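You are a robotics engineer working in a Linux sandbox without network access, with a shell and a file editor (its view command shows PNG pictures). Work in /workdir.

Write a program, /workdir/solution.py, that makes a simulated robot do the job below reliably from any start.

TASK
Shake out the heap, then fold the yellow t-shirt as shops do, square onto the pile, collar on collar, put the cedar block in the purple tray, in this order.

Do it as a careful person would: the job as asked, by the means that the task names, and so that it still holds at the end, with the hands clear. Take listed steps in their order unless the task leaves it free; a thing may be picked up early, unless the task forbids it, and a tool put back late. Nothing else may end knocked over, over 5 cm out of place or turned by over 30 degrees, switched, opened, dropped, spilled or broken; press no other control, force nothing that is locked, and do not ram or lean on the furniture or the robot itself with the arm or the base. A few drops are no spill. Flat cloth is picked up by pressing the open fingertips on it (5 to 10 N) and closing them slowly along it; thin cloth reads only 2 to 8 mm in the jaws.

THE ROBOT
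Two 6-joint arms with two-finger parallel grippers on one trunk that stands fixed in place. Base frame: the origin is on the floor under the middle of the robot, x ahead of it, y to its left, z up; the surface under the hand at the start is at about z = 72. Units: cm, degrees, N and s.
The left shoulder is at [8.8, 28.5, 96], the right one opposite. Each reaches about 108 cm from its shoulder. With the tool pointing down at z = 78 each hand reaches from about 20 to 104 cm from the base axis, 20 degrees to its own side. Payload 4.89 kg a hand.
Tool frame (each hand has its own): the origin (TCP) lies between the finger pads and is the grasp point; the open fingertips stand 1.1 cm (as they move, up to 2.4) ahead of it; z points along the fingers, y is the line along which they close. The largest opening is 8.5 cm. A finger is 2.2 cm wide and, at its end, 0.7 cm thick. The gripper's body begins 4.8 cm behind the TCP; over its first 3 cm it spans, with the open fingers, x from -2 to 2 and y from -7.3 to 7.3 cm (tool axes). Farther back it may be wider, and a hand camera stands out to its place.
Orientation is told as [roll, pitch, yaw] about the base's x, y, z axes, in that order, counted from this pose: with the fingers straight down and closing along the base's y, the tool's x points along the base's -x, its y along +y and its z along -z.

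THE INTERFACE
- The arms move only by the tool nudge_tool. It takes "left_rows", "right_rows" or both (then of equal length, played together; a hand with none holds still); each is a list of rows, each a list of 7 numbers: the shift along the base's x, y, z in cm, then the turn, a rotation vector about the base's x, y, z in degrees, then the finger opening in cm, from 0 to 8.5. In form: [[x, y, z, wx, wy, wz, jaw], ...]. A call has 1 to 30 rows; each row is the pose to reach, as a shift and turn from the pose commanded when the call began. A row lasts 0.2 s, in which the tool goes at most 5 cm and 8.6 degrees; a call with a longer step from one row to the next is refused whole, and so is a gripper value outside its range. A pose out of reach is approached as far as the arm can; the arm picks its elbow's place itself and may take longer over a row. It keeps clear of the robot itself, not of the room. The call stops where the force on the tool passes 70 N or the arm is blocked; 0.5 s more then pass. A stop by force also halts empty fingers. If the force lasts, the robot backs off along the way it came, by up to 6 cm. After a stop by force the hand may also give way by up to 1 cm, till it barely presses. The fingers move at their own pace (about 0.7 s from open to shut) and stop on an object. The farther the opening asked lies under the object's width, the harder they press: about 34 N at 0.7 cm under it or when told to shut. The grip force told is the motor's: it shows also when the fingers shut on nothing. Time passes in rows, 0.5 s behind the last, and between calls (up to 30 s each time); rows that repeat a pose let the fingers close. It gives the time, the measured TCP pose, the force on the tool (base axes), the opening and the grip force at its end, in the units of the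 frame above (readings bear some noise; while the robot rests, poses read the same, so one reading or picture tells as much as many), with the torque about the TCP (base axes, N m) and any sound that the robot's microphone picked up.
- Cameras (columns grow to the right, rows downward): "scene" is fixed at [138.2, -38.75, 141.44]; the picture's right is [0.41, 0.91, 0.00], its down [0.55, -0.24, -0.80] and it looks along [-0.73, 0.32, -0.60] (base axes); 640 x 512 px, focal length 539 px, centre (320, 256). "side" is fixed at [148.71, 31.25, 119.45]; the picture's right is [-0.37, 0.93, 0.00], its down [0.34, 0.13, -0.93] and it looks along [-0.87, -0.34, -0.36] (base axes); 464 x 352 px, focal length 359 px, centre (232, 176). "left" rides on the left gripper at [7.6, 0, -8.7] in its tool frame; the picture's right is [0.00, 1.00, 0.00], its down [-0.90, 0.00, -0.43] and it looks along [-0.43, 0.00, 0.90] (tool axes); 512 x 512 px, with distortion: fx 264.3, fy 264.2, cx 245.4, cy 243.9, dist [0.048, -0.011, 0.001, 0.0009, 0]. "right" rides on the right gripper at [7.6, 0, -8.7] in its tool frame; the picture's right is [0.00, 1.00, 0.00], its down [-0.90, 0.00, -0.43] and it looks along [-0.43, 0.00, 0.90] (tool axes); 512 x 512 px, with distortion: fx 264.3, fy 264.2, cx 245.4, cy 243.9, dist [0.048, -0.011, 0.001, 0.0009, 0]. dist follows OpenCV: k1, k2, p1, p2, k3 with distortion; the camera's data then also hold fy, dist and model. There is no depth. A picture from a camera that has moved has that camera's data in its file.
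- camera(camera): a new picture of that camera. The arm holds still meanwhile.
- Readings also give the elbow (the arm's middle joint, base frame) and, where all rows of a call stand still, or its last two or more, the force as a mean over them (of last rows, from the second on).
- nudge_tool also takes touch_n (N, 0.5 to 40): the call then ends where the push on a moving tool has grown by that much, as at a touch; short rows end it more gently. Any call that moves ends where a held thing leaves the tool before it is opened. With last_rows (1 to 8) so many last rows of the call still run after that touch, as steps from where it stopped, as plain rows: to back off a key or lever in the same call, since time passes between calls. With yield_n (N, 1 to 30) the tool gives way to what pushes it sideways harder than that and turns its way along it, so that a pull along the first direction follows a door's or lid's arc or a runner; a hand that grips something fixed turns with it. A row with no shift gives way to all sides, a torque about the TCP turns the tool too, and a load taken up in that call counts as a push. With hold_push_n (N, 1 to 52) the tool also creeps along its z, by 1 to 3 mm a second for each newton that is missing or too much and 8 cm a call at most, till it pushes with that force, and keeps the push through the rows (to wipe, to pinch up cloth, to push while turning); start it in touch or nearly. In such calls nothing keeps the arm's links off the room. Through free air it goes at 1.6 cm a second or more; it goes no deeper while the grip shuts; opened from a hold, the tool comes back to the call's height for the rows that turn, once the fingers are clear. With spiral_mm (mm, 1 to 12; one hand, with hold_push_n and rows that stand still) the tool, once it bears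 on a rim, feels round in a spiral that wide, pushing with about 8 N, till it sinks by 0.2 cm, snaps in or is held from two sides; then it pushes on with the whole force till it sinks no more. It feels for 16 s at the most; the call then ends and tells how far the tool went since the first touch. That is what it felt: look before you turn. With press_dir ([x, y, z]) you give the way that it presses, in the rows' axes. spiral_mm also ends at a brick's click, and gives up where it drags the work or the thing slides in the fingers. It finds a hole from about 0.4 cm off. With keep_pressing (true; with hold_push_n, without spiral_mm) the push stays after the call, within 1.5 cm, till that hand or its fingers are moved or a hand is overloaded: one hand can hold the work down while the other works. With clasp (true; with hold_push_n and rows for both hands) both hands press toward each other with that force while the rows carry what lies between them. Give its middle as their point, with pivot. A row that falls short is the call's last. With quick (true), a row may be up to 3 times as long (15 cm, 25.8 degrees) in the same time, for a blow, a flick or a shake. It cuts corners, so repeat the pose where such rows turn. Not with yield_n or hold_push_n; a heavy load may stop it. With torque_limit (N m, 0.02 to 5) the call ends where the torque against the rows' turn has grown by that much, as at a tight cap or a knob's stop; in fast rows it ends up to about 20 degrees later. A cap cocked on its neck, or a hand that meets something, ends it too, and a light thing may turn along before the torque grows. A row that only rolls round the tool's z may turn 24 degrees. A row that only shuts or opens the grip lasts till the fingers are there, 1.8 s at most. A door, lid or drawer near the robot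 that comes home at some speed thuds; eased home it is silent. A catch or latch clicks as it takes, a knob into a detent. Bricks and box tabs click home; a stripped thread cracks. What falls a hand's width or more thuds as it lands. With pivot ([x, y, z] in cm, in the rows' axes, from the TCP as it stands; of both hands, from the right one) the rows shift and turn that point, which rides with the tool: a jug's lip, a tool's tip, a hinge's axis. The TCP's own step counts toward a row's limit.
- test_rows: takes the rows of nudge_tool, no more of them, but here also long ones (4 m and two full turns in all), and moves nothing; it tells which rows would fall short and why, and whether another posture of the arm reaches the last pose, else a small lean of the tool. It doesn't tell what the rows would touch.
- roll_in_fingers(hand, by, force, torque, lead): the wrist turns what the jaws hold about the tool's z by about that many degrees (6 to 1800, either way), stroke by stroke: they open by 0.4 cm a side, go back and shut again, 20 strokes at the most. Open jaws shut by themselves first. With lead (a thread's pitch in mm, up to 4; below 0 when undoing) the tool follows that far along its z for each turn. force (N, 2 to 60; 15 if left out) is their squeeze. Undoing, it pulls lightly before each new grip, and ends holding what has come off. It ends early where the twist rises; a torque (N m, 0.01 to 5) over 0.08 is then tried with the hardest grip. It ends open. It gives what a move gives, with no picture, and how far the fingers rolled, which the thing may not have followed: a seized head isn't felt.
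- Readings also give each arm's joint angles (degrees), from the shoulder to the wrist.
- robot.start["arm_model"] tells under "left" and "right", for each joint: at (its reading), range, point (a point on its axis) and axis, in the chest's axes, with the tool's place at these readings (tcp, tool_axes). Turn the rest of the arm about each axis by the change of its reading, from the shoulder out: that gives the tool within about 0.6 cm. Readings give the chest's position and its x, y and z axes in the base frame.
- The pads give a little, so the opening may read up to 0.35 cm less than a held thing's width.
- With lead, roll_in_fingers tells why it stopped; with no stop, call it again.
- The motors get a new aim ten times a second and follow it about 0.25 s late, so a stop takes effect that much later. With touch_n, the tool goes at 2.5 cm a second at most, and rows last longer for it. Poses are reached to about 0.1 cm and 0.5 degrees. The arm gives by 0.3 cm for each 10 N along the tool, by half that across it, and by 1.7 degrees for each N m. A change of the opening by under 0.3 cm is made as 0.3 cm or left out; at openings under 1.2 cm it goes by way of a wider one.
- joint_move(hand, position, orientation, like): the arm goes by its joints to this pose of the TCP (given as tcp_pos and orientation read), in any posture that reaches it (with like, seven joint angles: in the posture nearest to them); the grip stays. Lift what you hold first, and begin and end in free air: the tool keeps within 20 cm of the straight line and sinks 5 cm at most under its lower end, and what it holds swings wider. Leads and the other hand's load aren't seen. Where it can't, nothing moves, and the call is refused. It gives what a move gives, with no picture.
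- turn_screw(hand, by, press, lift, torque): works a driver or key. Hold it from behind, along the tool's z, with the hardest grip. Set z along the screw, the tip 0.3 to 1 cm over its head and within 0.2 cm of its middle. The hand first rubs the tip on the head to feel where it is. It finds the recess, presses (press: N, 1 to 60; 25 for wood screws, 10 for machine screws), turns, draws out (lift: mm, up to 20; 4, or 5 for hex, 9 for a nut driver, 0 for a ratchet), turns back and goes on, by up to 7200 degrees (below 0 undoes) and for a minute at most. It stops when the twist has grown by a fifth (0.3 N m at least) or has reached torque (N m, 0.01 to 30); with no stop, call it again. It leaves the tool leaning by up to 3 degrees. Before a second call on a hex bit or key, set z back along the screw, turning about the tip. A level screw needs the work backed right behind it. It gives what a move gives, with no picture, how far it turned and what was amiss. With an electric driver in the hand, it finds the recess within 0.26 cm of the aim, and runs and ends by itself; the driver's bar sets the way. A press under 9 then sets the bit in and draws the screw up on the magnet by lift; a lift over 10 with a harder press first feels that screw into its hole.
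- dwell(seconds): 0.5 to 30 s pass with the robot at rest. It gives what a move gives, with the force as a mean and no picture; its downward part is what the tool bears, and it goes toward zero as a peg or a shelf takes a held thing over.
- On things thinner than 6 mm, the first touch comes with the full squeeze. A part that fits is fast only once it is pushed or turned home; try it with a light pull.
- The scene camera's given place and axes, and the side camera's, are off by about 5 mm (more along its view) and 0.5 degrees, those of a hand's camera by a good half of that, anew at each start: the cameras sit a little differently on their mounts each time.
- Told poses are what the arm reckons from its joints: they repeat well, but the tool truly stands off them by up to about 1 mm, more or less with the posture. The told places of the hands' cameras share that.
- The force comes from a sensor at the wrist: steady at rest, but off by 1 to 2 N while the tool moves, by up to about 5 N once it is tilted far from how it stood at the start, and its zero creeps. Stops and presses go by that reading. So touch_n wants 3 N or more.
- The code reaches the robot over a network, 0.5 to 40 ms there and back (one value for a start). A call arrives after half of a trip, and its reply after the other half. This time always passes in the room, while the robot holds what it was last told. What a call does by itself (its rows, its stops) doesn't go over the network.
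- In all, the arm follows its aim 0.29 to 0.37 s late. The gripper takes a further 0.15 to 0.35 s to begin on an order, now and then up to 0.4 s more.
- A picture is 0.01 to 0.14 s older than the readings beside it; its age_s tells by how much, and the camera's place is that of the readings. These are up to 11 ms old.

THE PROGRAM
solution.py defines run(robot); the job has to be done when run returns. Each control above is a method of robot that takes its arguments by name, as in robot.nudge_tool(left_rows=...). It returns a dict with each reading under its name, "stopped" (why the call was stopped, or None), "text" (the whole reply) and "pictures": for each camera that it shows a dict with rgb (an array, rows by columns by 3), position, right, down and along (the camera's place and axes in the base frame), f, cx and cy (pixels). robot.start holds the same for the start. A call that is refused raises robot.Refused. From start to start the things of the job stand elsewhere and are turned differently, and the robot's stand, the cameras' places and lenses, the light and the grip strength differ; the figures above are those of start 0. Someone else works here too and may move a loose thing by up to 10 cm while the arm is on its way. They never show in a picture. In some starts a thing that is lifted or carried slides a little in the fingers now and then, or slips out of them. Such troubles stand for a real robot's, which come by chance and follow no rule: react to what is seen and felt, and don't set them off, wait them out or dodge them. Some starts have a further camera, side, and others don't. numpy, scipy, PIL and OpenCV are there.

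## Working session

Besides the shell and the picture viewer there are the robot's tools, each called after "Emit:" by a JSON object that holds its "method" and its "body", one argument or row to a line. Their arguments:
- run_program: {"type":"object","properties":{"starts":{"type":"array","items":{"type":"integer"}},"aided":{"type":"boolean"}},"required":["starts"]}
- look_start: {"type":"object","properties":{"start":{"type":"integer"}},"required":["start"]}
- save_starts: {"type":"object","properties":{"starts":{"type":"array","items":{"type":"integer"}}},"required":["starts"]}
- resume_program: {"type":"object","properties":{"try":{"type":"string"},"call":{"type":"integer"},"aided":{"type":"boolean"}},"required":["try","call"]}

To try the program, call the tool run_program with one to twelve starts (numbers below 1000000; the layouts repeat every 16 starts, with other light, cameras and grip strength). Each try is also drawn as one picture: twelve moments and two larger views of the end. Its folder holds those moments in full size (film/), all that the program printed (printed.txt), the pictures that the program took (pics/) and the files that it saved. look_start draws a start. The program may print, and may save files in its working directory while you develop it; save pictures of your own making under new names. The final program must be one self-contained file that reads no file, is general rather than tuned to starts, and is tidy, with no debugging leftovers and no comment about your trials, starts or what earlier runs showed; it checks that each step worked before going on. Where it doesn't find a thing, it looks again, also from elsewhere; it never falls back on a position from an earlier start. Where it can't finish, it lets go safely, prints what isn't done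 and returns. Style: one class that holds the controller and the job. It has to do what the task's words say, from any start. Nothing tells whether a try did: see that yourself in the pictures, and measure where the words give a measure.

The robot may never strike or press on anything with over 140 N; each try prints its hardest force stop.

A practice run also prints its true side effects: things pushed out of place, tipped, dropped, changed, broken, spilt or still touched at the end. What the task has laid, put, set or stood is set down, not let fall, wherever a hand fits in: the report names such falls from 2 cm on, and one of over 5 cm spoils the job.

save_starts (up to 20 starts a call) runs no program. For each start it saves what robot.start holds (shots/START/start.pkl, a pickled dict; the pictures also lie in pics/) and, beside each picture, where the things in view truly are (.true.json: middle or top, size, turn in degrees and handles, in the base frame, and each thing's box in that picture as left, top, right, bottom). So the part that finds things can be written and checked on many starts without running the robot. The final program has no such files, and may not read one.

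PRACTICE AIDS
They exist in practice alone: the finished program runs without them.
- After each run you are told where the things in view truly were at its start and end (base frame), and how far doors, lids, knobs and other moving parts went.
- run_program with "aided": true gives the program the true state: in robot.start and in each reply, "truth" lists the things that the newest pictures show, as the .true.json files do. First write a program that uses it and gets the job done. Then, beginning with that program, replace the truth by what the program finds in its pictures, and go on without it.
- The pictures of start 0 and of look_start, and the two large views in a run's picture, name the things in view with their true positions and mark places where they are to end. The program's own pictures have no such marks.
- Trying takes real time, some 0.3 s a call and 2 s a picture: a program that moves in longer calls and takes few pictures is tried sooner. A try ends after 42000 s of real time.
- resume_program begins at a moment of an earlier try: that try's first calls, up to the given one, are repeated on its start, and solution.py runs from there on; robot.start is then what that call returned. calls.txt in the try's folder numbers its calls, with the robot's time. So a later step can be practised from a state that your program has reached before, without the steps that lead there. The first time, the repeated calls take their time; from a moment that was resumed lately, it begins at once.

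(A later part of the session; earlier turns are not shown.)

```bash
cd /workdir && wc -l dev/main.py && sed -n 1,420p dev/main.py
```

```text
1087 dev/main.py
"""Shakes out a t-shirt, folds it as shops do, lays it on the pile and puts the block in the tray."""
import itertools

import cv2
import numpy as np
from scipy import ndimage, optimize
from scipy.spatial.transform import Rotation

HANDS = ("left", "right")
SIDE = {"left": 1.0, "right": -1.0}
OTHER = {"left": "right", "right": "left"}
BASE = {hand: np.array([6.0, 42.0 * SIDE[hand], 96.0]) for hand in HANDS}
TABLE = 72.0
AHEAD = np.array([1.0, 0.0])
UP = np.array([0.0, 0.0, 1.0])
TOOL_DOWN = np.diag([-1.0, 1.0, -1.0])

# A pose is a vector: the point between the fingertips, the yaw, the wrist's lean (x, y) and the opening.
TIP, XY, YAW, LEAN, JAW = slice(0, 3), slice(0, 2), 3, slice(4, 6), 6

# Pictures are redrawn on a level map of the room.
CELL = 0.25
CORNER = np.array([10.0, -95.0])
GRID = CORNER + CELL * np.stack(np.meshgrid(np.arange(500), np.arange(780), indexing="ij"), -1)

# Half of the flat shirt's outline, as (along from the hem, across from the middle).
SHIRT = np.array([(0, 0), (0, 15.5), (25, 16), (25.2, 18), (29, 19.8), (34, 18.8), (37, 15), (38, 13),
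                  (41.6, 6.5), (42.8, 5.2), (41.8, 2.5), (41.6, 0)])
FLAT = np.vstack([SHIRT, SHIRT[-2:0:-1] * (1, -1)])
LENGTH = SHIRT[:, 0].max()
HEM = 2 * SHIRT[1, 1]
PILE = 4.7
ROUNDS = 7
ATTEMPTS = 2


def unit(v):
    v = np.asarray(v, float)
    return v / (np.linalg.norm(v, axis=-1, keepdims=True) + 1e-9)


def across(v):
    """The level vector turned a quarter to the left."""
    return np.array([-v[1], v[0]])


def heading(v):
    return float(np.degrees(np.arctan2(v[1], v[0])))


def direction(angle):
    return np.array([np.cos(np.radians(angle)), np.sin(np.radians(angle))])


def nearest(angle, to, period=360.0):
    """The angle, shifted by whole periods as near as can be to another."""
    return to + (angle - to + period / 2) % period - period / 2


def pose(xy, height, yaw=0.0, lean=(0.0, 0.0), jaw=0.0):
    return np.array([xy[0], xy[1], TABLE + height, yaw, lean[0], lean[1], jaw], float)


def shifted(p, xy=(0.0, 0.0), up=0.0, jaw=None):
    p = p + [xy[0], xy[1], up, 0, 0, 0, 0]
    if jaw is not None:
        p[JAW] = jaw
    return p


def rotation(p):
    return Rotation.from_rotvec([-p[5], p[4], 0.0], degrees=True) * Rotation.from_rotvec(UP * p[YAW], degrees=True)


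def backward(p):
    """The unit vector from the fingertips to the wrist."""
    tilt = np.radians(np.hypot(p[4], p[5]))
    return np.append(unit(p[LEAN]) * np.sin(tilt), np.cos(tilt))


def tcp(p):
    finger = np.sqrt(5.7 ** 2 - (max(p[JAW], 1.0) / 2 - 0.5) ** 2) - 3.2
    return p[TIP] + backward(p) * finger


def cells(points):
    """Map coordinates of level points, for sampling."""
    return np.moveaxis((np.asarray(points) - CORNER) / CELL, -1, 0)


def sample(image, points):
    return ndimage.map_coordinates(image, cells(points), order=1, mode="nearest")


def resampled(ring, step):
    """Evenly spaced points round a closed outline."""
    ring = np.vstack([ring, ring[:1]])
    run = np.append(0.0, np.cumsum(np.linalg.norm(np.diff(ring, axis=0), axis=1)))
    stops = np.linspace(0.0, run[-1], max(int(run[-1] / step), 8), endpoint=False)
    return np.stack([np.interp(stops, run, ring[:, k]) for k in (0, 1)], 1)


def outline(mask):
    """The outline of a region, counter-clockwise, a point every 0.4 cm."""
    rings = cv2.findContours(mask.astype(np.uint8), cv2.RETR_EXTERNAL, cv2.CHAIN_APPROX_NONE)[0]
    ring = CORNER + CELL * max(rings, key=len)[:, 0, ::-1]
    if cv2.contourArea(ring.astype(np.float32), oriented=True) < 0:
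        ring = ring[::-1]
    return resampled(ndimage.gaussian_filter1d(ring, 1.0, axis=0, mode="wrap"), 0.4)


def regions(mask, least, most=np.inf):
    """The connected regions with an area between two bounds (square cm), the largest first."""
    labels, _ = ndimage.label(mask)
    areas = np.bincount(labels.ravel())[1:] * CELL ** 2
    return [ndimage.binary_fill_holes(labels == k + 1) for k in np.argsort(-areas) if least <= areas[k] <= most]


def rectangle(mask):
    """A region's middle, its long axis, its length and its width."""
    box = cv2.boxPoints(cv2.minAreaRect(GRID[mask].astype(np.float32))).astype(float)
    short, long = sorted((box[1] - box[0], box[2] - box[1]), key=np.linalg.norm)
    return box.mean(0), unit(long), np.linalg.norm(long), np.linalg.norm(short)


def hull(mask):
    filled = np.zeros(mask.shape, np.uint8)
    cv2.fillConvexPoly(filled, cv2.convexHull(cv2.findNonZero(mask.astype(np.uint8))), 1)
    return filled > 0


def depth_in(mask):
    """How far each cell lies inside a region (cm)."""
    return cv2.distanceTransform(mask.astype(np.uint8), cv2.DIST_L2, cv2.DIST_MASK_PRECISE) * CELL


def placed(frame, points):
    """Points given as (along, across) in a frame (x, y, heading), on the table."""
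    along = direction(frame[2])
    return frame[:2] + np.asarray(points, float) @ np.array([along, across(along)])


def local(frame, points):
    along = direction(frame[2])
    return (points - frame[:2]) @ np.array([along, across(along)]).T


class Setback(Exception):
    """A step did not work."""


class ShirtFolder:
    """The controller of both arms, and the job."""

    def __init__(self, robot):
        self.robot = robot
        self.state = robot.start
        self.aim = {hand: self.measured(hand, pose(AHEAD, 0, jaw=min(self.width(hand), 8.5))) for hand in HANDS}
        self.table = (np.abs(GRID[..., 0] - 68) < 18) & (np.abs(GRID[..., 1]) < 25)
        self.BACK = 90.0  # dev
        self.room = self.pile = self.size = self.tray = self.block = self.shirt = None

    # ---- the arms

    def width(self, hand):
        return self.state[hand + "_grip_width"]

    def force(self, hand):
        return np.array(self.state[hand + "_contact_force"], float)

    def measured(self, hand, like):
        """The hand's pose as it reads, with the opening of another pose and its yaw near that one's."""
        turn = Rotation.from_euler("xyz", self.state[hand + "_orientation"], degrees=True)
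        axis = turn.apply(UP)
        p = pose(AHEAD, 0, lean=unit(axis[:2]) * np.degrees(np.arccos(min(axis[2], 1.0))), jaw=like[JAW])
        p[YAW] = nearest((rotation(p).inv() * turn).as_rotvec(degrees=True)[2], like[YAW])
        p[TIP] += self.state[hand + "_tcp_pos"] - tcp(p)
        return p

    @staticmethod
    def joints(hand, p):
        """The arm's wrist, the knuckle before it, its plane's normal and its span from the base."""
        tool = -backward(p)
        wrist = tcp(p) - 24.2 * tool
        flat = (wrist - BASE[hand])[:2]
        angle = heading(flat) + SIDE[hand] * np.degrees(np.arcsin(min(1.0, 13.4 / np.linalg.norm(flat))))
        left = np.append(across(direction(angle)), 0.0)
        knuckle = wrist - 10.0 * unit(np.cross(tool, left))
        return wrist, knuckle, left, knuckle + 13.4 * SIDE[hand] * left - BASE[hand]

    def spare(self, hand, p):
        """How much reach the arm has left (cm)."""
        return 81.6 - np.linalg.norm(self.joints(hand, p)[3])

    def twist(self, hand, p):
        """The angle of the arm's last joint."""
        wrist, knuckle, left, _ = self.joints(hand, p)
        link, facing = unit(wrist - knuckle), rotation(p).apply([1.0, 0.0, 0.0])
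        angle = np.degrees(np.arctan2(np.cross(link, facing) @ backward(p), link @ facing))
        return nearest(angle, p[YAW] - heading(left) + 90)

    def links(self, hand, p):
        """The arm as a chain of balls: their middles and radii."""
        wrist, knuckle, left, span = self.joints(hand, p)
        base, inward, link = BASE[hand], -SIDE[hand] * left, unit(wrist - knuckle)
        length = np.linalg.norm(span)
        along = np.clip((length ** 2 + 42.5 ** 2 - 39.2 ** 2) / (2 * length), -42.5, 42.5)
        elbow = base + unit(span) * along + np.cross(unit(span), left) * np.sqrt(42.5 ** 2 - along ** 2)
        lens_side, closing, tool = (rotation(p).as_matrix() @ TOOL_DOWN).T
        palm = tcp(p) - 7.5 * tool
        spread = closing * (1.5 + 0.42 * p[JAW])
        lens = palm + 7.6 * lens_side - 2.5 * tool
        parts = [(base + 13.8 * inward, elbow + 13.8 * inward, 6.0), (elbow, base + span, 5.0),
                 (base + span, knuckle + inward, 5.0), (knuckle - link, wrist + link, 5.0),
                 (wrist - tool, palm - 3 * tool, 4.8), (palm - spread, palm + spread, 2.6),
                 (lens, lens - 2 * tool, 3.2), (palm, p[TIP] - 1.5 * tool, 1.5 + 0.4 * p[JAW])]
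        steps = np.linspace(0, 1, 12)[:, None]
        return np.vstack([a + steps * (b - a) for a, b, _ in parts]), np.repeat([r for *_, r in parts], len(steps))

    def gap(self, poses):
        """The least gap between the two arms (cm)."""
        (p, r), (q, s) = (self.links(hand, poses[hand]) for hand in HANDS)
        return float((np.linalg.norm(p[:, None] - q[None], axis=2) - r[:, None] - s[None]).min())

    def margin(self, ways):
        """How well the arms can follow their ways together; below 0 they can't."""
        worst = np.inf
        for left, right in zip(ways["left"], ways["right"]):
            poses = {"left": left, "right": right}
            worst = min(worst, self.gap(poses))
            for hand, p in poses.items():
                worst = min(worst, 20 * self.spare(hand, p), (168 - abs(self.twist(hand, p))) / 2)
        return worst

    def reaching(self, hand, p, toward=None):
        """The pose, leant toward the arm's base no more than its reach needs."""
        if self.spare(hand, p) >= 0.6:
            return p
        toward = unit(BASE[hand][:2] - p[XY]) if toward is None else toward
        leant = p.copy()
        leant[LEAN] = 68.0 * toward
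        low, high = 0.0, 1.0
        for _ in range(7):
            share = (low + high) / 2
            low, high = (low, share) if self.spare(hand, p + share * (leant - p)) >= 0.6 else (share, high)
        return p + high * (leant - p)

    def play(self, paths, **options):
        """Plays one pose a row, and tells whether the hands got to the end."""
        count = max(len(path) for path in paths.values())
        for first in range(0, count, 30):
            rows, ends = {}, {}
            for hand, path in paths.items():
                part = (path + [path[-1]] * (count - len(path)))[first:first + 30]
                origin, undo = tcp(self.aim[hand]), rotation(self.aim[hand]).inv()
                rows[hand + "_rows"] = [np.r_[tcp(p) - origin, (rotation(p) * undo).as_rotvec(degrees=True),
                                              np.clip(p[JAW], 0.0, 8.5)].tolist() for p in part]
                ends[hand] = part[-1]
            self.state = self.robot.nudge_tool(**rows, **options)
            self.odd()  # dev
            found = {hand: self.measured(hand, end) for hand, end in ends.items()}
            arrived = not self.state["stopped"] and all(
                np.linalg.norm(found[hand][TIP] - end[TIP]) < 1.8 and np.abs(found[hand] - end)[3:6].max() < 7
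                for hand, end in ends.items())
            self.aim.update(ends if arrived else found)
            if not arrived:
                return False
        return True

    def rows(self, ways, step=4.8, turn=8.3):
        """Cuts the hands' ways (poses or lists of poses, passed together) into rows."""
        ways = {hand: way if isinstance(way, list) else [way] for hand, way in ways.items()}
        paths = {hand: [self.aim[hand]] for hand in ways}
        for k in range(max(len(way) for way in ways.values())):
            legs = {hand: (paths[hand][-1], way[min(k, len(way) - 1)]) for hand, way in ways.items()}
            for count in itertools.count(1):
                if all(self.short(a, b, count, step, turn) for a, b in legs.values()):
                    break
            for hand, (a, b) in legs.items():
                paths[hand] += list(np.linspace(a, b, count + 1)[1:])
        return {hand: path[1:] for hand, path in paths.items()}

    @staticmethod
    def short(a, b, count, step, turn):
        """Whether so many rows from one pose to another each keep within a shift and a turn."""
        if np.linalg.norm((b - a)[TIP]) > count * step:
            return False
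        poses = np.linspace(a, b, count + 1)
        return all(np.linalg.norm(tcp(q) - tcp(p)) <= step
                   and np.degrees((rotation(q) * rotation(p).inv()).magnitude()) <= turn
                   for p, q in zip(poses, poses[1:]))

    def move(self, ways, step=4.8, turn=8.3):
        """Takes the hands along their ways, leaning them where their reach needs it."""
        paths = {hand: [p if self.spare(hand, p) > 0.2 else self.reaching(hand, p) for p in path]
                 for hand, path in self.rows(ways, step, turn).items()}
        for _ in range(4):
            if self.play(self.rows(paths, 4.95, 8.55)):
                return
            if self.state["stopped"]:
                break
            apart = sum(np.linalg.norm(np.array(path)[:, TIP] - self.aim[hand][TIP], axis=1)
                        for hand, path in paths.items())
            paths = {hand: path[min(np.argmin(apart) + 2, len(path) - 1):] for hand, path in paths.items()}
        raise Setback("an arm was held up: %s" % (self.state["stopped"] or "out of reach"))

    @staticmethod
    def rest(hand):
        return pose((42.0, 42.0 * SIDE[hand]), 30.0, jaw=4.0)

    def travel(self, goals, height=16.0):
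        """Takes the hands to their goals over the things on the table and clear of each other."""
        goals = {**self.aim, **goals}

        def raised(poses):
            return {hand: self.reaching(hand, shifted(p, up=max(0.0, TABLE + height - p[2])))
                    for hand, p in poses.items()}

        start, end = raised(self.aim), raised(goals)
        rest = {hand: self.rest(hand) for hand in HANDS}
        detours = [[]] + [[{**start, hand: end[hand]}] for hand in HANDS]
        detours += [[{**start, hand: rest[hand]}, {**end, hand: rest[hand]}] for hand in HANDS]
        detours += [[{**start, first: rest[first]}, rest, {**rest, last: end[last]}]
                    for first in HANDS for last in HANDS]
        choices = []
        for detour in detours:
            stops = [start, *detour, end]
            ways = {hand: [self.reaching(hand, p) for a, b in zip(stops, stops[1:])
                           for p in np.linspace(a[hand], b[hand], 6)[1:]] for hand in HANDS}
            choices.append((min(self.gap(dict(zip(HANDS, pair))) for pair in zip(*ways.values())), stops))
            if choices[-1][0] >= min(1.0, self.gap(start) - 0.1, self.gap(end) - 0.1):
                break
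        stops = [self.aim, *max(choices, key=lambda choice: choice[0])[1], goals]
        stops = [b for a, b in zip(stops, stops[1:]) if any(np.abs(a[h] - b[h]).max() > 0.05 for h in HANDS)]
        if stops:
            self.move({hand: [stop[hand] for stop in stops] for hand in HANDS})

    # ---- the eyes

    @staticmethod
    def redrawn(picture, height):
        """A picture's colours on the map at some height, and how much each cell's view is worth."""
        rays = np.dstack([GRID, np.full(GRID.shape[:2], TABLE + height)]) - picture["position"]
        axes = np.array([picture["right"], picture["down"], picture["along"]])
        x, y, depth = np.moveaxis((rays @ axes.T).astype(np.float32), -1, 0)
        x, y = (np.clip(c / np.maximum(depth, 1e-3), -1.5, 1.5) for c in (x, y))
        k1, k2, p1, p2, k3 = picture.get("dist", np.zeros(5))
        r2 = x * x + y * y
        gain = 1 + r2 * (k1 + r2 * (k2 + r2 * k3))
        u = (x * gain + 2 * p1 * x * y + p2 * (r2 + 2 * x * x)) * picture["f"] + picture["cx"]
        v = (y * gain + p1 * (r2 + 2 * y * y) + 2 * p2 * x * y) * picture.get("fy", picture["f"]) + picture["cy"]
        past_fingers = (y < 0.1) | ((np.abs(x) < 0.26) & (y < 0.5))
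        seen = (depth > 1) & (u > 1) & (u < picture["rgb"].shape[1] - 2) & (v > 1) & past_fingers
        rgb = cv2.remap(picture["rgb"], u.astype(np.float32), v.astype(np.float32), cv2.INTER_LINEAR)
        return rgb.astype(np.float32) + 4, seen * (2500 / (np.maximum(depth, 1) ** 2 * (1 + r2))) ** 3

    def tints(self, pictures, height):
        """Redness, blueness and lightness against the table's, as logarithms, from several pictures."""
        total, weights = 0.0, 1e-9
        for picture in pictures:
            rgb, weight = self.redrawn(picture, height)
            tones = rgb[self.table & (weight > 0)][::7]
            red, blue = np.log(tones[:, ::2] / tones[:, 1:2]).T
            tones = tones[(np.abs(red - 0.1) < 0.2) & (np.abs(blue + 0.22) < 0.22)]
            if len(tones):
                total = total + rgb / np.median(tones, axis=0) * weight[..., None]
                weights = weights + weight
        if np.ndim(weights) == 0:
            raise Setback("the table is not in view")
        rgb = np.log(cv2.GaussianBlur((total + 1e-9) / weights[..., None], (0, 0), 0.7))
        return rgb[..., 0] - rgb[..., 1], rgb[..., 2] - rgb[..., 1], np.where(weights > 1e-8, rgb[..., 1], np.nan)

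    def coloured(self, pictures, height):
        """Where the table shows yellow, red or purple, and where it is seen at all."""
        red, blue, light = self.tints(pictures, height)
        inside = depth_in(self.table) > 2.0
        masks = {"yellow": (blue < -0.33) & (red < 0.2 - 0.35 * blue) & (depth_in(~self.table) < 4.0),
                 "red": (red > 0.2) & (red > 0.15 - 0.45 * blue) & (blue < 0.3) & inside,
                 "purple": (blue > 0.35) & (red > 0.0) & inside}
        return {"seen": ~np.isnan(light), **{name: ndimage.binary_opening(mask) for name, mask in masks.items()}}

    def pictures(self, hands=HANDS):
        return [self.robot.camera(camera=hand)["pictures"][hand] for hand in hands]

    def viewpoint(self, hand, spot, distance):
        """A pose from which the hand's camera looks down on a spot, as steeply as the arm can."""
        home = unit(BASE[hand][:2] - spot)
        for lean in range(0, 50, 5):
            p = pose(spot - 0.04 * distance * AHEAD + home * (distance - 10) * np.sin(np.radians(lean)),
                     (distance - 10) * np.cos(np.radians(lean)), lean=home * lean, jaw=8.5)
            if self.spare(hand, p) > 0.6:
                break
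        return p

    def look(self, spot, distance=52.0):
        """Pictures of a spot from both hands, side by side over it."""
        spot = np.clip(spot, (45.0, -25.0), (78.0, 25.0))
        self.travel({hand: self.viewpoint(hand, spot + (0.0, 14.0 * SIDE[hand]), distance) for hand in HANDS})
        return self.pictures()

    def look_closely(self, hand, spot, distance):
        """A picture of a spot from one hand, with the other at rest."""
        self.travel({hand: self.viewpoint(hand, spot, distance), OTHER[hand]: self.rest(OTHER[hand])})
        return self.pictures([hand])

    def survey(self):
        """Finds the table, the things on it and the room that is free to work in."""
        pictures = []
        for x, y, lean in ((48, 26, 0), (48, 26, -30), (42, 42, 10), (58, 42, -15)):
            self.travel({hand: pose((x, y * SIDE[hand]), 54.0, lean=(lean, 0), jaw=8.5) for hand in HANDS})
            pictures += self.pictures()
            if len(pictures) >= 4 and self.chart(pictures):
                return
        raise Setback("the shirt or the pile is not to be seen")

    def chart(self, pictures):
        red, blue, light = self.tints(pictures, 0.0)
        light = np.nan_to_num(light, nan=-9.0)
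        rough = ndimage.uniform_filter(np.abs(light - ndimage.uniform_filter(light, 7)), 7)
        plain = (np.abs(red) < 0.07) & (np.abs(blue) < 0.11) & (np.abs(light) < 0.7) & (rough < 0.03)
```

```bash
cd /workdir && cat dev/build.sh dev/r4.py dev/dev.py dev/ed.py; cat dev/t5.py
```

```text
cd /workdir; cat dev/main.py dev/dev.py dev/$1.py > solution.py; python -m py_compile solution.py && rm -rf __pycache__; python -m pyflakes solution.py 2>/dev/null
def run(robot):
    import traceback, os
    b = ShirtFolder(robot); n = int(os.getcwd().split('start')[-1])
    b.BACK = (90, 12, 25)[(n // 16 - 2) % 3]; b.note('BACK', b.BACK)
    try: b.run()
    except Exception: b.note(traceback.format_exc())
    b.note('END')
import time
T0 = time.time()
np.set_printoptions(precision=1, suppress=True, linewidth=200)
def _note(self, *a):
    with open('log.txt', 'a') as f:
        print(f'[{time.time()-T0:5.0f} {self.state["clock"]:5.1f}]', *[np.round(x, 1).tolist() if isinstance(x, np.ndarray) else round(float(x), 2) if isinstance(x, (float, np.floating)) else x for x in a], file=f)
def _show(self, tag):
    self.note(' ', tag, *[x for h in HANDS for x in ('|', str(self.measured(h, self.aim[h])[:6]).replace('  ',' ').replace('  ',' '), 'F', self.force(h), 'T', (np.array(self.state[h+'_wrist_torque'])*100).round()[:2], 'w', self.width(h), 'j', round(self.state[h+'_joint angles'][6]), round(self.twist(h,self.aim[h])))])
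def _odd(self):
    odd = [l for l in self.state['text'].split('\n') if not l.startswith(('clock', 'left_', 'right_', 'chest', 'left joints', 'right joints')) and 'as was asked' not in l and not l.startswith('stops so far')]
    if odd: self.note('    !', ' / '.join(odd)[:240])
def _snap(self, pictures, height, mid=None):
    self.n = getattr(self, 'n', 0) + 1
    rgb, w = self.redrawn(pictures[0], height)
    for p in pictures[1:]:
        r2, w2 = self.redrawn(p, height); rgb = np.where((w2 > w)[..., None], r2, rgb); w = np.maximum(w, w2)
    im = np.clip(rgb - 4, 0, 255).astype(np.uint8); im[w == 0] //= 2
    edge = ndimage.binary_dilation(self.shirt, iterations=2) & ~ndimage.binary_dilation(self.shirt); im[edge] = (0, 0, 255)
    c = cells(GRID[self.shirt].mean(0) if mid is None else mid).astype(int); im = np.pad(im, ((120, 120), (120, 120), (0, 0)))
    im = np.ascontiguousarray(im[c[0]:c[0] + 240, c[1]:c[1] + 240][::-1, ::-1, ::-1])
    cv2.putText(im, f'{self.n} t{self.state["clock"]:.0f}', (2, 12), 0, .4, (255, 0, 0), 1)
    cv2.imwrite(f'snap_{self.n:02d}.png', im); self.note('snap', self.n, GRID[self.shirt].mean(0), int(self.shirt.sum() * CELL ** 2))
def _peek(self):
    self.robot.camera(camera='side' if 'side' in self.robot.start['pictures'] and self.robot.start['pictures']['side']['position'][0] > 100 else 'scene')
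ShirtFolder.note, ShirtFolder.show, ShirtFolder.odd, ShirtFolder.snap, ShirtFolder.peek = _note, _show, _odd, _snap, _peek
ShirtFolder.doubt = lambda self, why: self.note('DOUBT', why)
import re
class Ed:
    def __init__(s,f='main.py'): s.f=f; s.s=open(f).read()
    def rep(s,a,b,n=1):
        assert s.s.count(a)>=1,a
        assert n!=1 or s.s.count(a)==1,(a,s.s.count(a))
        s.s=s.s.replace(a,b)
    def func(s,name,new):
        m=re.search(r'^    (@staticmethod\n    )?def %s\(.*?(?=^    (@staticmethod|def |# ----)|^\ndef |\Z)'%name,s.s,re.S|re.M)
        assert m,name
        s.s=s.s[:m.start()]+(new.strip('\n')+'\n\n' if new else '')+s.s[m.end():]
    def save(s): open(s.f,'w').write(s.s)
from mock import *
for k in map(int,sys.argv[1:]):
    print(k); r,b=make(k); ShirtFolder.note=lambda s,*a:print('     ',*a) if a[0] in('plans','margin','open') else None
    L,S=b.free_spot((46, 52), (65, 0)), b.free_spot((38, 52), (58, 0)); wanted = AHEAD * np.sign(direction(b.pile[2])[0]); print(L,S)
    b.fetch(L); r.report('fetch'); b.look(L); r.report('look')
    b.shirt=poly((*L,100),[(-19,0),(0,-10),(19,0),(0,10)]); t=time.process_time()
    d=b.lay_out(b.far_ends(),None,[(0,L,w,False) for w in (AHEAD,-AHEAD)],36.); r.report(f'sleeves {d}'); b.look(L)
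    b.shirt=poly((*(L-d*10),heading(d)),FLAT*(.6,1)); f,ends=b.hem()
    opt=lambda front:[(-2.0 * (flip != front), S, across(way), flip) for way in (AHEAD, -AHEAD) for flip in (False, True)]
    d=b.lay_out(ends,-direction(f[2]),opt(False),LENGTH); r.report(f'side {d}')
    for front in (False,True):
        b.look(S); b.shirt=poly((*(S+d*21.4),heading(-d)),FLAT); f,ends=b.hem()
        e=b.lay_out(ends,-direction(f[2]),opt(front)+[(4.,L,wanted,front)],LENGTH); r.report(f'final {front} {e}')
    f=np.append(L+wanted*21.4,heading(-wanted)); b.look(L); b.shirt=poly(f,FLAT); r.report('look')
    A=resampled(FLAT,.3); A[:,1]=np.minimum(A[:,1],9.3); B=A.copy(); B[:,1]=np.maximum(B[:,1],-9.3); C=B.copy(); C[:,0]=np.maximum(C[:,0],20.4)
    q=[poly(f,A),poly(f,B),poly(f,C)]
    def see(spot,h): r.report('fold'); b.look(spot); b.shirt=q.pop(0)
    b.see_shirt=see
    f=b.fold_sides(f); b.fold_hem(f); b.carry_to_pile(); r.report('carry')
    print(time.process_time()-t)
```

```bash
cd /workdir && sed -n 420,760p dev/main.py
```

```text
        plain = (np.abs(red) < 0.07) & (np.abs(blue) < 0.11) & (np.abs(light) < 0.7) & (rough < 0.03)
        cores = regions(depth_in(plain) > 5.0, 500.0)
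        if not cores:
            return False
        middle, axis, length, width = rectangle(depth_in(~cores[0]) < 5.5)
        self.table = (np.abs(local(np.append(middle, heading(axis)), GRID)) < (length / 2, width / 2)).all(2)
        masks = self.coloured(pictures, 1.5)
        shirts, piles, trays = regions(masks["yellow"], 120.0), regions(masks["red"], 150.0), self.trays(masks)
        if self.pile is None and piles:
            self.pile = np.append(GRID[piles[0]].mean(0), 0.0)
            self.room = self.table & (depth_in(~hull(piles[0] | trays[0] if trays else piles[0])) > 2.0)
        if self.pile is None or not shirts:
            return False
        self.shirt = shirts[0]
        self.tray = next((GRID[tray].mean(0) for tray in trays), None)
        self.block = next((GRID[block].mean(0) for block in self.blocks(masks)), None)
        return True

    @staticmethod
    def trays(masks):
        return regions(ndimage.binary_opening(masks["purple"], np.ones((7, 7))), 25.0)

    def blocks(self, masks):
        return [mask for mask in regions(masks["red"], 6.0, 50.0)
                if rectangle(mask)[2] < 9.0 and rectangle(mask)[3] > 1.8
                and np.abs(local(self.pile, GRID[mask].mean(0))).max() > 14.0]

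    def free_spot(self, size, wanted):
        """The middle of a free rectangle of the table, as near as can be to a wanted spot."""
        window = np.round(np.array(size) / CELL).astype(int)
        taken = ~self.room | (self.block is not None and np.linalg.norm(GRID - self.block, axis=2) < 3.5)
        blocked = ndimage.uniform_filter(taken.astype(np.float32), window) * size[0] * size[1]
        cost = np.linalg.norm((GRID - wanted) * (1.5, 1.0), axis=2) + 0.7 * blocked
        return GRID[np.unravel_index(np.argmin(cost), cost.shape)]

    def measure_pile(self):
        """Takes the pile's middle and the heading of its collar from close above."""
        hand = "left" if self.pile[1] > 0 else "right"
        for distance in (42.0, 52.0):
            masks = self.coloured(self.look_closely(hand, self.pile[:2], distance), 3.5)
            for top in regions(masks["red"], 150.0)[:1]:
                middle, _, length, width = rectangle(top)
                self.pile[:2], self.size = middle, np.array([length, width]) + 0.7
                if masks["seen"][depth_in(~top) < 1.0].all():
                    axis = self.side_axis(top)
                    along = (GRID[top] - middle) @ axis
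                    notched = np.sum(along > along.max() - 1.5) < np.sum(along < along.min() + 1.5)
                    self.pile[2] = heading(axis if notched else -axis)
                    self.note('pile', self.pile, self.size)  # dev
                    return
        raise Setback("the pile is not to be seen")

    @staticmethod
    def side_axis(mask):
        """The direction of the line midway between an oblong region's long sides."""
        middle, axis, length, _ = rectangle(mask)
        points = local(np.append(middle, heading(axis)), GRID[mask])
        inner = points[np.abs(points[:, 0]) < length / 2 - 3.5]
        return direction(heading(axis) + np.degrees(np.arctan(np.polyfit(inner[:, 0], inner[:, 1], 1)[0])))

    def see_shirt(self, spot, height=0.4):
        """Takes the shirt's region from above a spot, going after it if it isn't all in view."""
        for attempt in range(4):
            pictures = self.look(spot, 52.0 + 4 * attempt)
            masks = self.coloured(pictures, height)
            found = regions(masks["yellow"], 120.0)
            self.block = next((GRID[block].mean(0) for block in self.blocks(masks)), self.block)
            if found:
                self.shirt = found[0]
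                if masks["seen"][depth_in(~self.shirt) < 1.0].all():
                    break
            else:
                self.survey()
            spot = GRID[self.shirt].mean(0)
        self.snap(pictures, height)  # dev
        return pictures

    def fit(self, model, frame):
        """The frame in which an outline fits the shirt best, with little regard to the sleeves."""
        model = resampled(model, 0.8)
        outside = depth_in(~self.shirt) - depth_in(self.shirt)
        weight = np.where((model[:, 0] > 24.0) & (np.abs(model[:, 1]) > 12.0), 0.1, 1.0)
        return optimize.least_squares(lambda f: weight * sample(outside, placed(f, model)), frame, loss="cauchy",
                                      f_scale=0.5, x_scale=(1, 1, 3), max_nfev=30).x

    def hem(self):
        """The frame of the shirt, if a straight hem with square corners shows."""
        ring = outline(self.shirt)
        before, after = unit(ring - np.roll(ring, 8, 0)), unit(np.roll(ring, -8, 0) - ring)
        bend = np.degrees(np.arctan2(before[:, 0] * after[:, 1] - before[:, 1] * after[:, 0], (before * after).sum(1)))
        corners = np.flatnonzero((bend > 35) & (bend == ndimage.maximum_filter1d(bend, 17, mode="wrap")))
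        outside = depth_in(~self.shirt) - depth_in(self.shirt)
        found = []
        for i, j in itertools.permutations(corners, 2):
            edge = ring[j] - ring[i]
            if abs(np.linalg.norm(edge) - HEM) < 4.0 and (j - i) % len(ring) * 0.4 < HEM + 7.0:
                frame = np.append((ring[i] + ring[j]) / 2, heading(across(edge)))
                half = np.linalg.norm(edge) / 2
                model = [(0, w) for w in np.linspace(-half, half, 15)]
                model += [(s, side * half) for s in np.arange(2, 17, 2) for side in (1, -1)]
                found.append((np.abs(sample(outside, placed(frame, model))).mean(), frame, ring[[i, j]]))
        self.note('hems', [(round(e, 2), f) for e, f, c in found])  # dev
        error, frame, ends = min(found, key=lambda item: item[0], default=(np.inf, None, None))
        return (frame, ends) if error < 1.6 else (None, None)

    def shows_front(self, pictures, frame):
        """Whether the front's deep neckline shows under the collar."""
        along, side = np.meshgrid(np.arange(LENGTH - 11, LENGTH, 0.1), np.arange(-7, 7, 0.1), indexing="ij")
        angles = np.radians(np.linspace(-60, 60, 25))
        scores = []
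        for picture in pictures:
            light = sample(np.log(self.redrawn(picture, 0.4)[0][..., :2].sum(2)), placed(frame, np.dstack([along, side])))
            groove = ndimage.gaussian_filter(light, 7.0) - ndimage.gaussian_filter(light, 1.5)
            scores.append(max(np.percentile(ndimage.map_coordinates(
                groove, [(11 - top - deep * np.cos(angles)) * 10, (7 + shift + half * np.sin(angles)) * 10], order=1), 35)
                for top in np.arange(0.2, 2.3, 0.2) for deep in (4.6, 5.1, 5.6) for half in (5.0, 5.5, 6.0)
                for shift in np.arange(-1.2, 1.3, 0.4)))
        self.note('front', np.array(scores) * 1000)  # dev
        return np.mean(scores) > 0.02

    # ---- handling cloth

    def pinching(self, hand, spot, out, thick=0.2, jaw=4.0, normal=None):
        """The pose with one fingertip on the cloth at a spot and the other outside its edge, and the way out.

        Where the reach is short, the hand leans along the edge, or its jaws swing a little, rather toward a normal.
        """
        choices = []
        for swing in (0, 22, -22, 45, -45):
            way = direction(heading(out) + swing)
            aside = across(way) * (1.0 if across(way) @ (BASE[hand][:2] - spot) > 0 else -1.0)
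            p = pose(spot + way * jaw / 2, thick / 2, nearest(heading(way) - 90, -60 * SIDE[hand], 180.0),
                     way * np.degrees(0.6 * thick / jaw), jaw)
            p = self.reaching(hand, p, aside)
            lean = p[LEAN] @ aside
            cost = lean + 0.5 * abs(swing) - (0.0 if normal is None else 8.0 * way @ normal)
            choices.append((cost, shifted(p, up=1.1 * np.sin(np.radians(lean))), way))
        return min(choices, key=lambda choice: choice[0])[1:]

    def pinch(self, grips, press=7.0):
        """Presses the open fingertips down and sweeps the outer one in. Tells whether all hands hold cloth."""
        self.travel({hand: shifted(p, up=2.0) for hand, (p, _) in grips.items()}, 13.0)
        free = {hand: self.force(hand)[2] for hand in grips}
        goals = {hand: shifted(p, up=-0.15) for hand, (p, _) in grips.items()}
        for _ in range(6):
            self.move({hand: [p, p] for hand, p in goals.items()}, step=1.2)
            lack = {hand: press - (self.force(hand)[2] - free[hand]) for hand in grips}
            self.show('down')  # dev
            goals = {hand: shifted(p, up=-0.35 if lack[hand] > press - 1 else -lack[hand] / 33.0)
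                     for hand, p in goals.items()}
            if all(-12.0 < lack[hand] < press - 2.0 for hand in grips):
                break
        paths = {}
        for hand, p in goals.items():
            out = grips[hand][1]
            openings = np.r_[np.linspace(p[JAW], 0.0, int(p[JAW] / 0.8) + 1), 0.0, 0.0, 0.0]
            closed = np.minimum(p[JAW] - np.r_[p[JAW], openings[:-1]], p[JAW] - 0.5)
            paths[hand] = [shifted(p, across(out) * 0.15 * (1 - k % 2) - out * closed[k] / 2, jaw=opening)
                           for k, opening in enumerate(openings)]
        self.play(paths)
        self.show('pinched')  # dev
        return self.holding(grips)

    def holding(self, hands):
        return all(self.width(hand) > 0.1 for hand in hands)

    def release(self, hands=HANDS, jaw=3.0):
        """Opens the fingers where they are, draws them out of the cloth and straightens the hands."""
        ways = {}
        for hand in hands:
            p, back = shifted(self.aim[hand], jaw=max(jaw, self.aim[hand][JAW])), backward(self.aim[hand])
            clear = shifted(p, back[:2] * 3.0, 8.0)
            clear[LEAN] /= 2
            way = [shifted(p, up=0.2 * k) for k in range(1, 5)] + [shifted(p, back[:2] * 2.0, 0.8 + back[2] * 2.0), clear]
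            ways[hand] = [self.reaching(hand, p) for p in way]
        self.move(ways)

    def corner_grip(self, hand, tip, thick=0.3, normal=None):
        """The pinch of the shirt's corner at a tip of its outline."""
        near = GRID[self.shirt]
        inward = unit(near[np.linalg.norm(near - tip, axis=1) < 6.0].mean(0) - tip)
        return self.pinching(hand, tip + inward * 3.0, -inward, thick, normal=normal)

    def far_ends(self):
        """The two points of the shirt's outline that lie farthest apart."""
        ring = outline(self.shirt)
        apart = np.linalg.norm(ring[:, None] - ring[None], axis=2)
        return ring[list(np.unravel_index(np.argmax(apart), apart.shape))]

    def trailing_ends(self, drawn):
        """The two corners that hung lowest when the shirt was laid by drawing it in some direction."""
        ring = outline(self.shirt)
        ends = np.array([ring[np.argmax(ring @ (side * across(drawn) - drawn))] for side in (0.8, -0.8)])
        if np.linalg.norm(ends[0] - ends[1]) < 18.0:
            sides = ring[[np.argmax(ring @ across(drawn)), np.argmin(ring @ across(drawn))]]
            ends[1] = sides[np.argmax(np.linalg.norm(sides - ends[0], axis=1))]
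        return ends

    def sleeve_ends(self, frame):
        """The upper corners of the two cuffs."""
        ring = outline(self.shirt)
        return np.array([ring[np.argmax(local(frame, ring) @ (0.6, side))] for side in (1, -1)])

    def fetch(self, middle):
        """Brings the heap to where both hands reach it: drawn by one end, or lifted clear if it is at the pile."""
        spot = GRID[self.shirt].mean(0)
        hand = "left" if spot[1] > middle[1] else "right"
        pictures = self.look_closely(hand, spot, 44.0)
        at_pile = np.any(self.shirt & ~self.room & (np.linalg.norm(GRID - self.pile[:2], axis=2) < 25.0))
        self.shirt = next(iter(regions(self.coloured(pictures, PILE if at_pile else 0.8)["yellow"], 120.0)), self.shirt)
        self.snap(pictures, 0.8)  # dev
        if at_pile:
            spot = GRID[np.unravel_index(np.argmax(depth_in(self.shirt)), self.shirt.shape)]
            p, out = self.pinching(hand, spot, across(AHEAD) * SIDE[hand], 0.0, 6.0)
            self.travel({hand: shifted(p, up=14.0)})
            grip = shifted(p, up=self.lower(hand, p)), out
            way = [shifted(p, up=46.0), pose(middle, 46.0, p[YAW]), pose(middle, 25.0, p[YAW])]
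        else:
            tip = min(self.far_ends(), key=lambda end: -SIDE[hand] * (spot - end)[1])
            grip = self.corner_grip(hand, tip, 0.6)
            yaw = grip[0][YAW] + nearest(heading(middle - tip) - heading(tip - spot), 0.0)
            way = [shifted(grip[0], up=5.0)]
            way += [pose(middle, 4.0, np.clip(yaw, -60 * SIDE[hand] - 80, -60 * SIDE[hand] + 80))]
        way[-1][XY] -= (0.0, (0.0 if at_pile else 16.0) * SIDE[hand])
        way += [pose(middle - (0.0, 16.0 * SIDE[hand]), 1.0, way[-1][YAW])]
        if self.pinch({hand: grip}):
            self.move({hand: [self.reaching(hand, shifted(p, jaw=0.0)) for p in way]}, step=4.0)
        self.release([hand], 4.0)

    def turned(self, hand, grip, normal, spot, height, turn=0.0, over=0.0, lean=35.0):
        """The pose in which a grip follows its edge, turned level by an angle and turned over by a share."""
        slant = nearest(heading(grip[1]) - heading(normal), 0.0)
        edge = direction(heading(normal) + turn)
        outward = direction(slant) * (np.cos(np.pi * over), 1.0) @ np.array([edge, across(edge)])
        return self.reaching(hand, pose(spot, height, grip[0][YAW] + turn - 2 * slant * over,
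                                        lean * min(1.0, 2 * over) * outward))

    def easiest(self, grips, ways):
        """Of the two ways round that each hand can pinch, those that leave most room: the margin, grips and ways."""
        ways = {hand: [p, shifted(p, -out * p[JAW] / 2, jaw=0.0), *ways[hand]] for hand, (p, out) in grips.items()}
        turns = {}
        for hand in HANDS:
            twists = np.array([self.twist(hand, p) for p in ways[hand]])
            turns[hand] = sorted((0, 180, -180), key=lambda turn: np.abs(twists + turn).max())[:2]
        choices = []
        for pair in itertools.product(*turns.values()):
            whole = {hand: [p + np.eye(7)[YAW] * turn for p in ways[hand]] for hand, turn in zip(HANDS, pair)}
            choices.append((self.margin(whole), {hand: (whole[hand][0], grips[hand][1]) for hand in HANDS},
                            {hand: whole[hand][2:] for hand in HANDS}))
            if choices[-1][0] > 3.0:
                break
        return max(choices, key=lambda choice: choice[0])

    def held_way(self, grips, normal, stops, half):
        """The hands' poses while they hold an edge: each stop is its middle, height, turn and share turned over."""
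        start = heading(grips["left"][0][XY] - grips["right"][0][XY])
        return {hand: [self.turned(hand, grips[hand], normal, middle + SIDE[hand] * half * direction(start + turn),
                                   height, turn, over) for middle, height, turn, over in stops] for hand in HANDS}

    def lay_out(self, ends, normal, options, length):
        """Lifts the shirt by two corners, pulls it taut, shakes it and lays it down by drawing it along.

        The normal points out of the edge between the corners, if they have one. Each option is (its merit, the
        middle of the place, the direction to draw in, whether to turn the shirt over). Gives that direction,
        or None if the shirt didn't stay in both hands.
        """
        plans = []
        for pair, bias in itertools.product((ends, ends[::-1]), [None] if normal is None else [normal, -normal]):
            grips = {hand: self.corner_grip(hand, end, normal=bias) for hand, end in zip(HANDS, pair)}
            edge = grips["left"][0][XY] - grips["right"][0][XY]
            for (merit, middle, drawn, flip), side in itertools.product(options, (1, -1)):
                line = side * across(drawn)
                turn = nearest(heading(line) - heading(edge), 0.0)
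                if line[1] < -0.5 or edge[1] < -15.0 or abs(turn) > 125:
                    continue
                if normal is not None and flip != (direction(heading(normal) + turn) @ drawn < 0):
                    continue
                first, last = middle - drawn * (length / 2 + 1.0), middle + drawn * (length / 2 - 2.0)
                here = ends.mean(0)
                stops = [(here, 8.0, 0.0, 0.2), (here, 24.0, 0.0, 0.4), ((here + middle) / 2, 47.0, turn / 3, 0.5),
                         ((middle + first) / 2, 47.0, turn, 0.5), (first, length + 2.0, turn, 0.5)]
                stops += [(first + f * (last - first), (1 - f) * (length - 4.0) + 1.2, turn, 0.5 + f * f / 2)
                          for f in np.linspace(0.1, 1.0, 5)]
                stops = [(*stop[:3], stop[3] * flip) for stop in stops]
                ways = self.held_way(grips, drawn if normal is None else normal, stops[1::2],
                                     min(np.linalg.norm(edge) / 2, 15.0))
                margin, chosen, _ = self.easiest(grips, ways)
                plans.append((3.0 * min(margin, 2.2) + merit - abs(turn) / 100, chosen, stops, drawn))
        self.note('plans', np.array([p[0] for p in plans]))  # dev
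        _, grips, stops, drawn = max(plans, key=lambda plan: plan[0])
        normal = drawn if normal is None else normal
        if not self.pinch(grips):
            self.release()
            return None
        half = np.linalg.norm(self.aim["left"][XY] - self.aim["right"][XY]) / 2
        self.move(self.held_way(grips, normal, stops[:4], np.clip(half - 0.5, 10.0, 21.0)))
        self.show('lifted')  # dev
        if self.holding(HANDS):
            half = self.stretch() - 0.3
            self.shake(drawn)
        self.peek()  # dev
        kept = self.holding(HANDS)
        self.move(self.held_way(grips, normal, stops[4:], np.clip(half, 10.0, 21.0)), step=4.0)
        self.show('laid')  # dev
        self.release()
        return drawn if kept else None

    def stretch(self):
        """Moves the hands apart until the cloth between them is taut. Gives half their distance."""
        line = self.aim["left"][XY] - self.aim["right"][XY]
        room = np.clip(23.0 - np.linalg.norm(line) / 2, 0.5, 8.0)
        ways = {hand: [self.reaching(hand, shifted(self.aim[hand], SIDE[hand] * unit(line) * room * f))
                       for f in (0.25, 0.5, 0.75, 1.0)] for hand in HANDS}
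        self.play(self.rows(ways, step=0.5), touch_n=3.5)
        self.show('taut')  # dev
        return np.linalg.norm(self.aim["left"][XY] - self.aim["right"][XY]) / 2

    def shake(self, way):
        """Flaps the hanging shirt to and fro, then lets it come to rest."""
        line = unit(self.aim["left"][XY] - self.aim["right"][XY])
        beats = [(4, -5), (4, -5), (-4, 0), (-4, 0), (4, -6), (-3, 0), (3, -6), (-3, 0), (0, -6), (0, 0)] + [(0, 0)] * 4
        self.play({hand: [self.reaching(hand, shifted(self.aim[hand], way * out * 0.8 - SIDE[hand] * line * 0.5, up))
                          for out, up in beats] for hand in HANDS}, quick=True)

    def turn_over(self, takes, normal, height, spread=0.0):
        """Folds an edge over in an arc, along which the hands spread. Each take is (spot, thickness, goal).

        Tells whether both hands got hold of the cloth; if not, it stays where it was.
        """
        plans = []
        for pair in (takes, takes[::-1]):
            grips, ways = {}, {}
            for hand, (spot, thick, goal), other in zip(HANDS, pair, pair[::-1]):
                grips[hand] = self.pinching(hand, spot, normal, thick)
                arc, apart = 0.3 * np.linalg.norm(goal - spot), spread * unit(spot - other[0])
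                ways[hand] = [self.turned(hand, grips[hand], normal,
                                          spot + (goal - spot) * (1 - np.cos(np.pi * f)) / 2 + apart * np.sin(np.pi * f),
                                          0.3 + f * (height - 0.3) + arc * np.sin(np.pi * f), over=f)
                              for f in np.linspace(0.125, 1.0, 8)]
            margin, grips, ways = self.easiest(grips, ways)
            leaning = sum(np.linalg.norm(grips[hand][0][LEAN]) for hand in HANDS)
```

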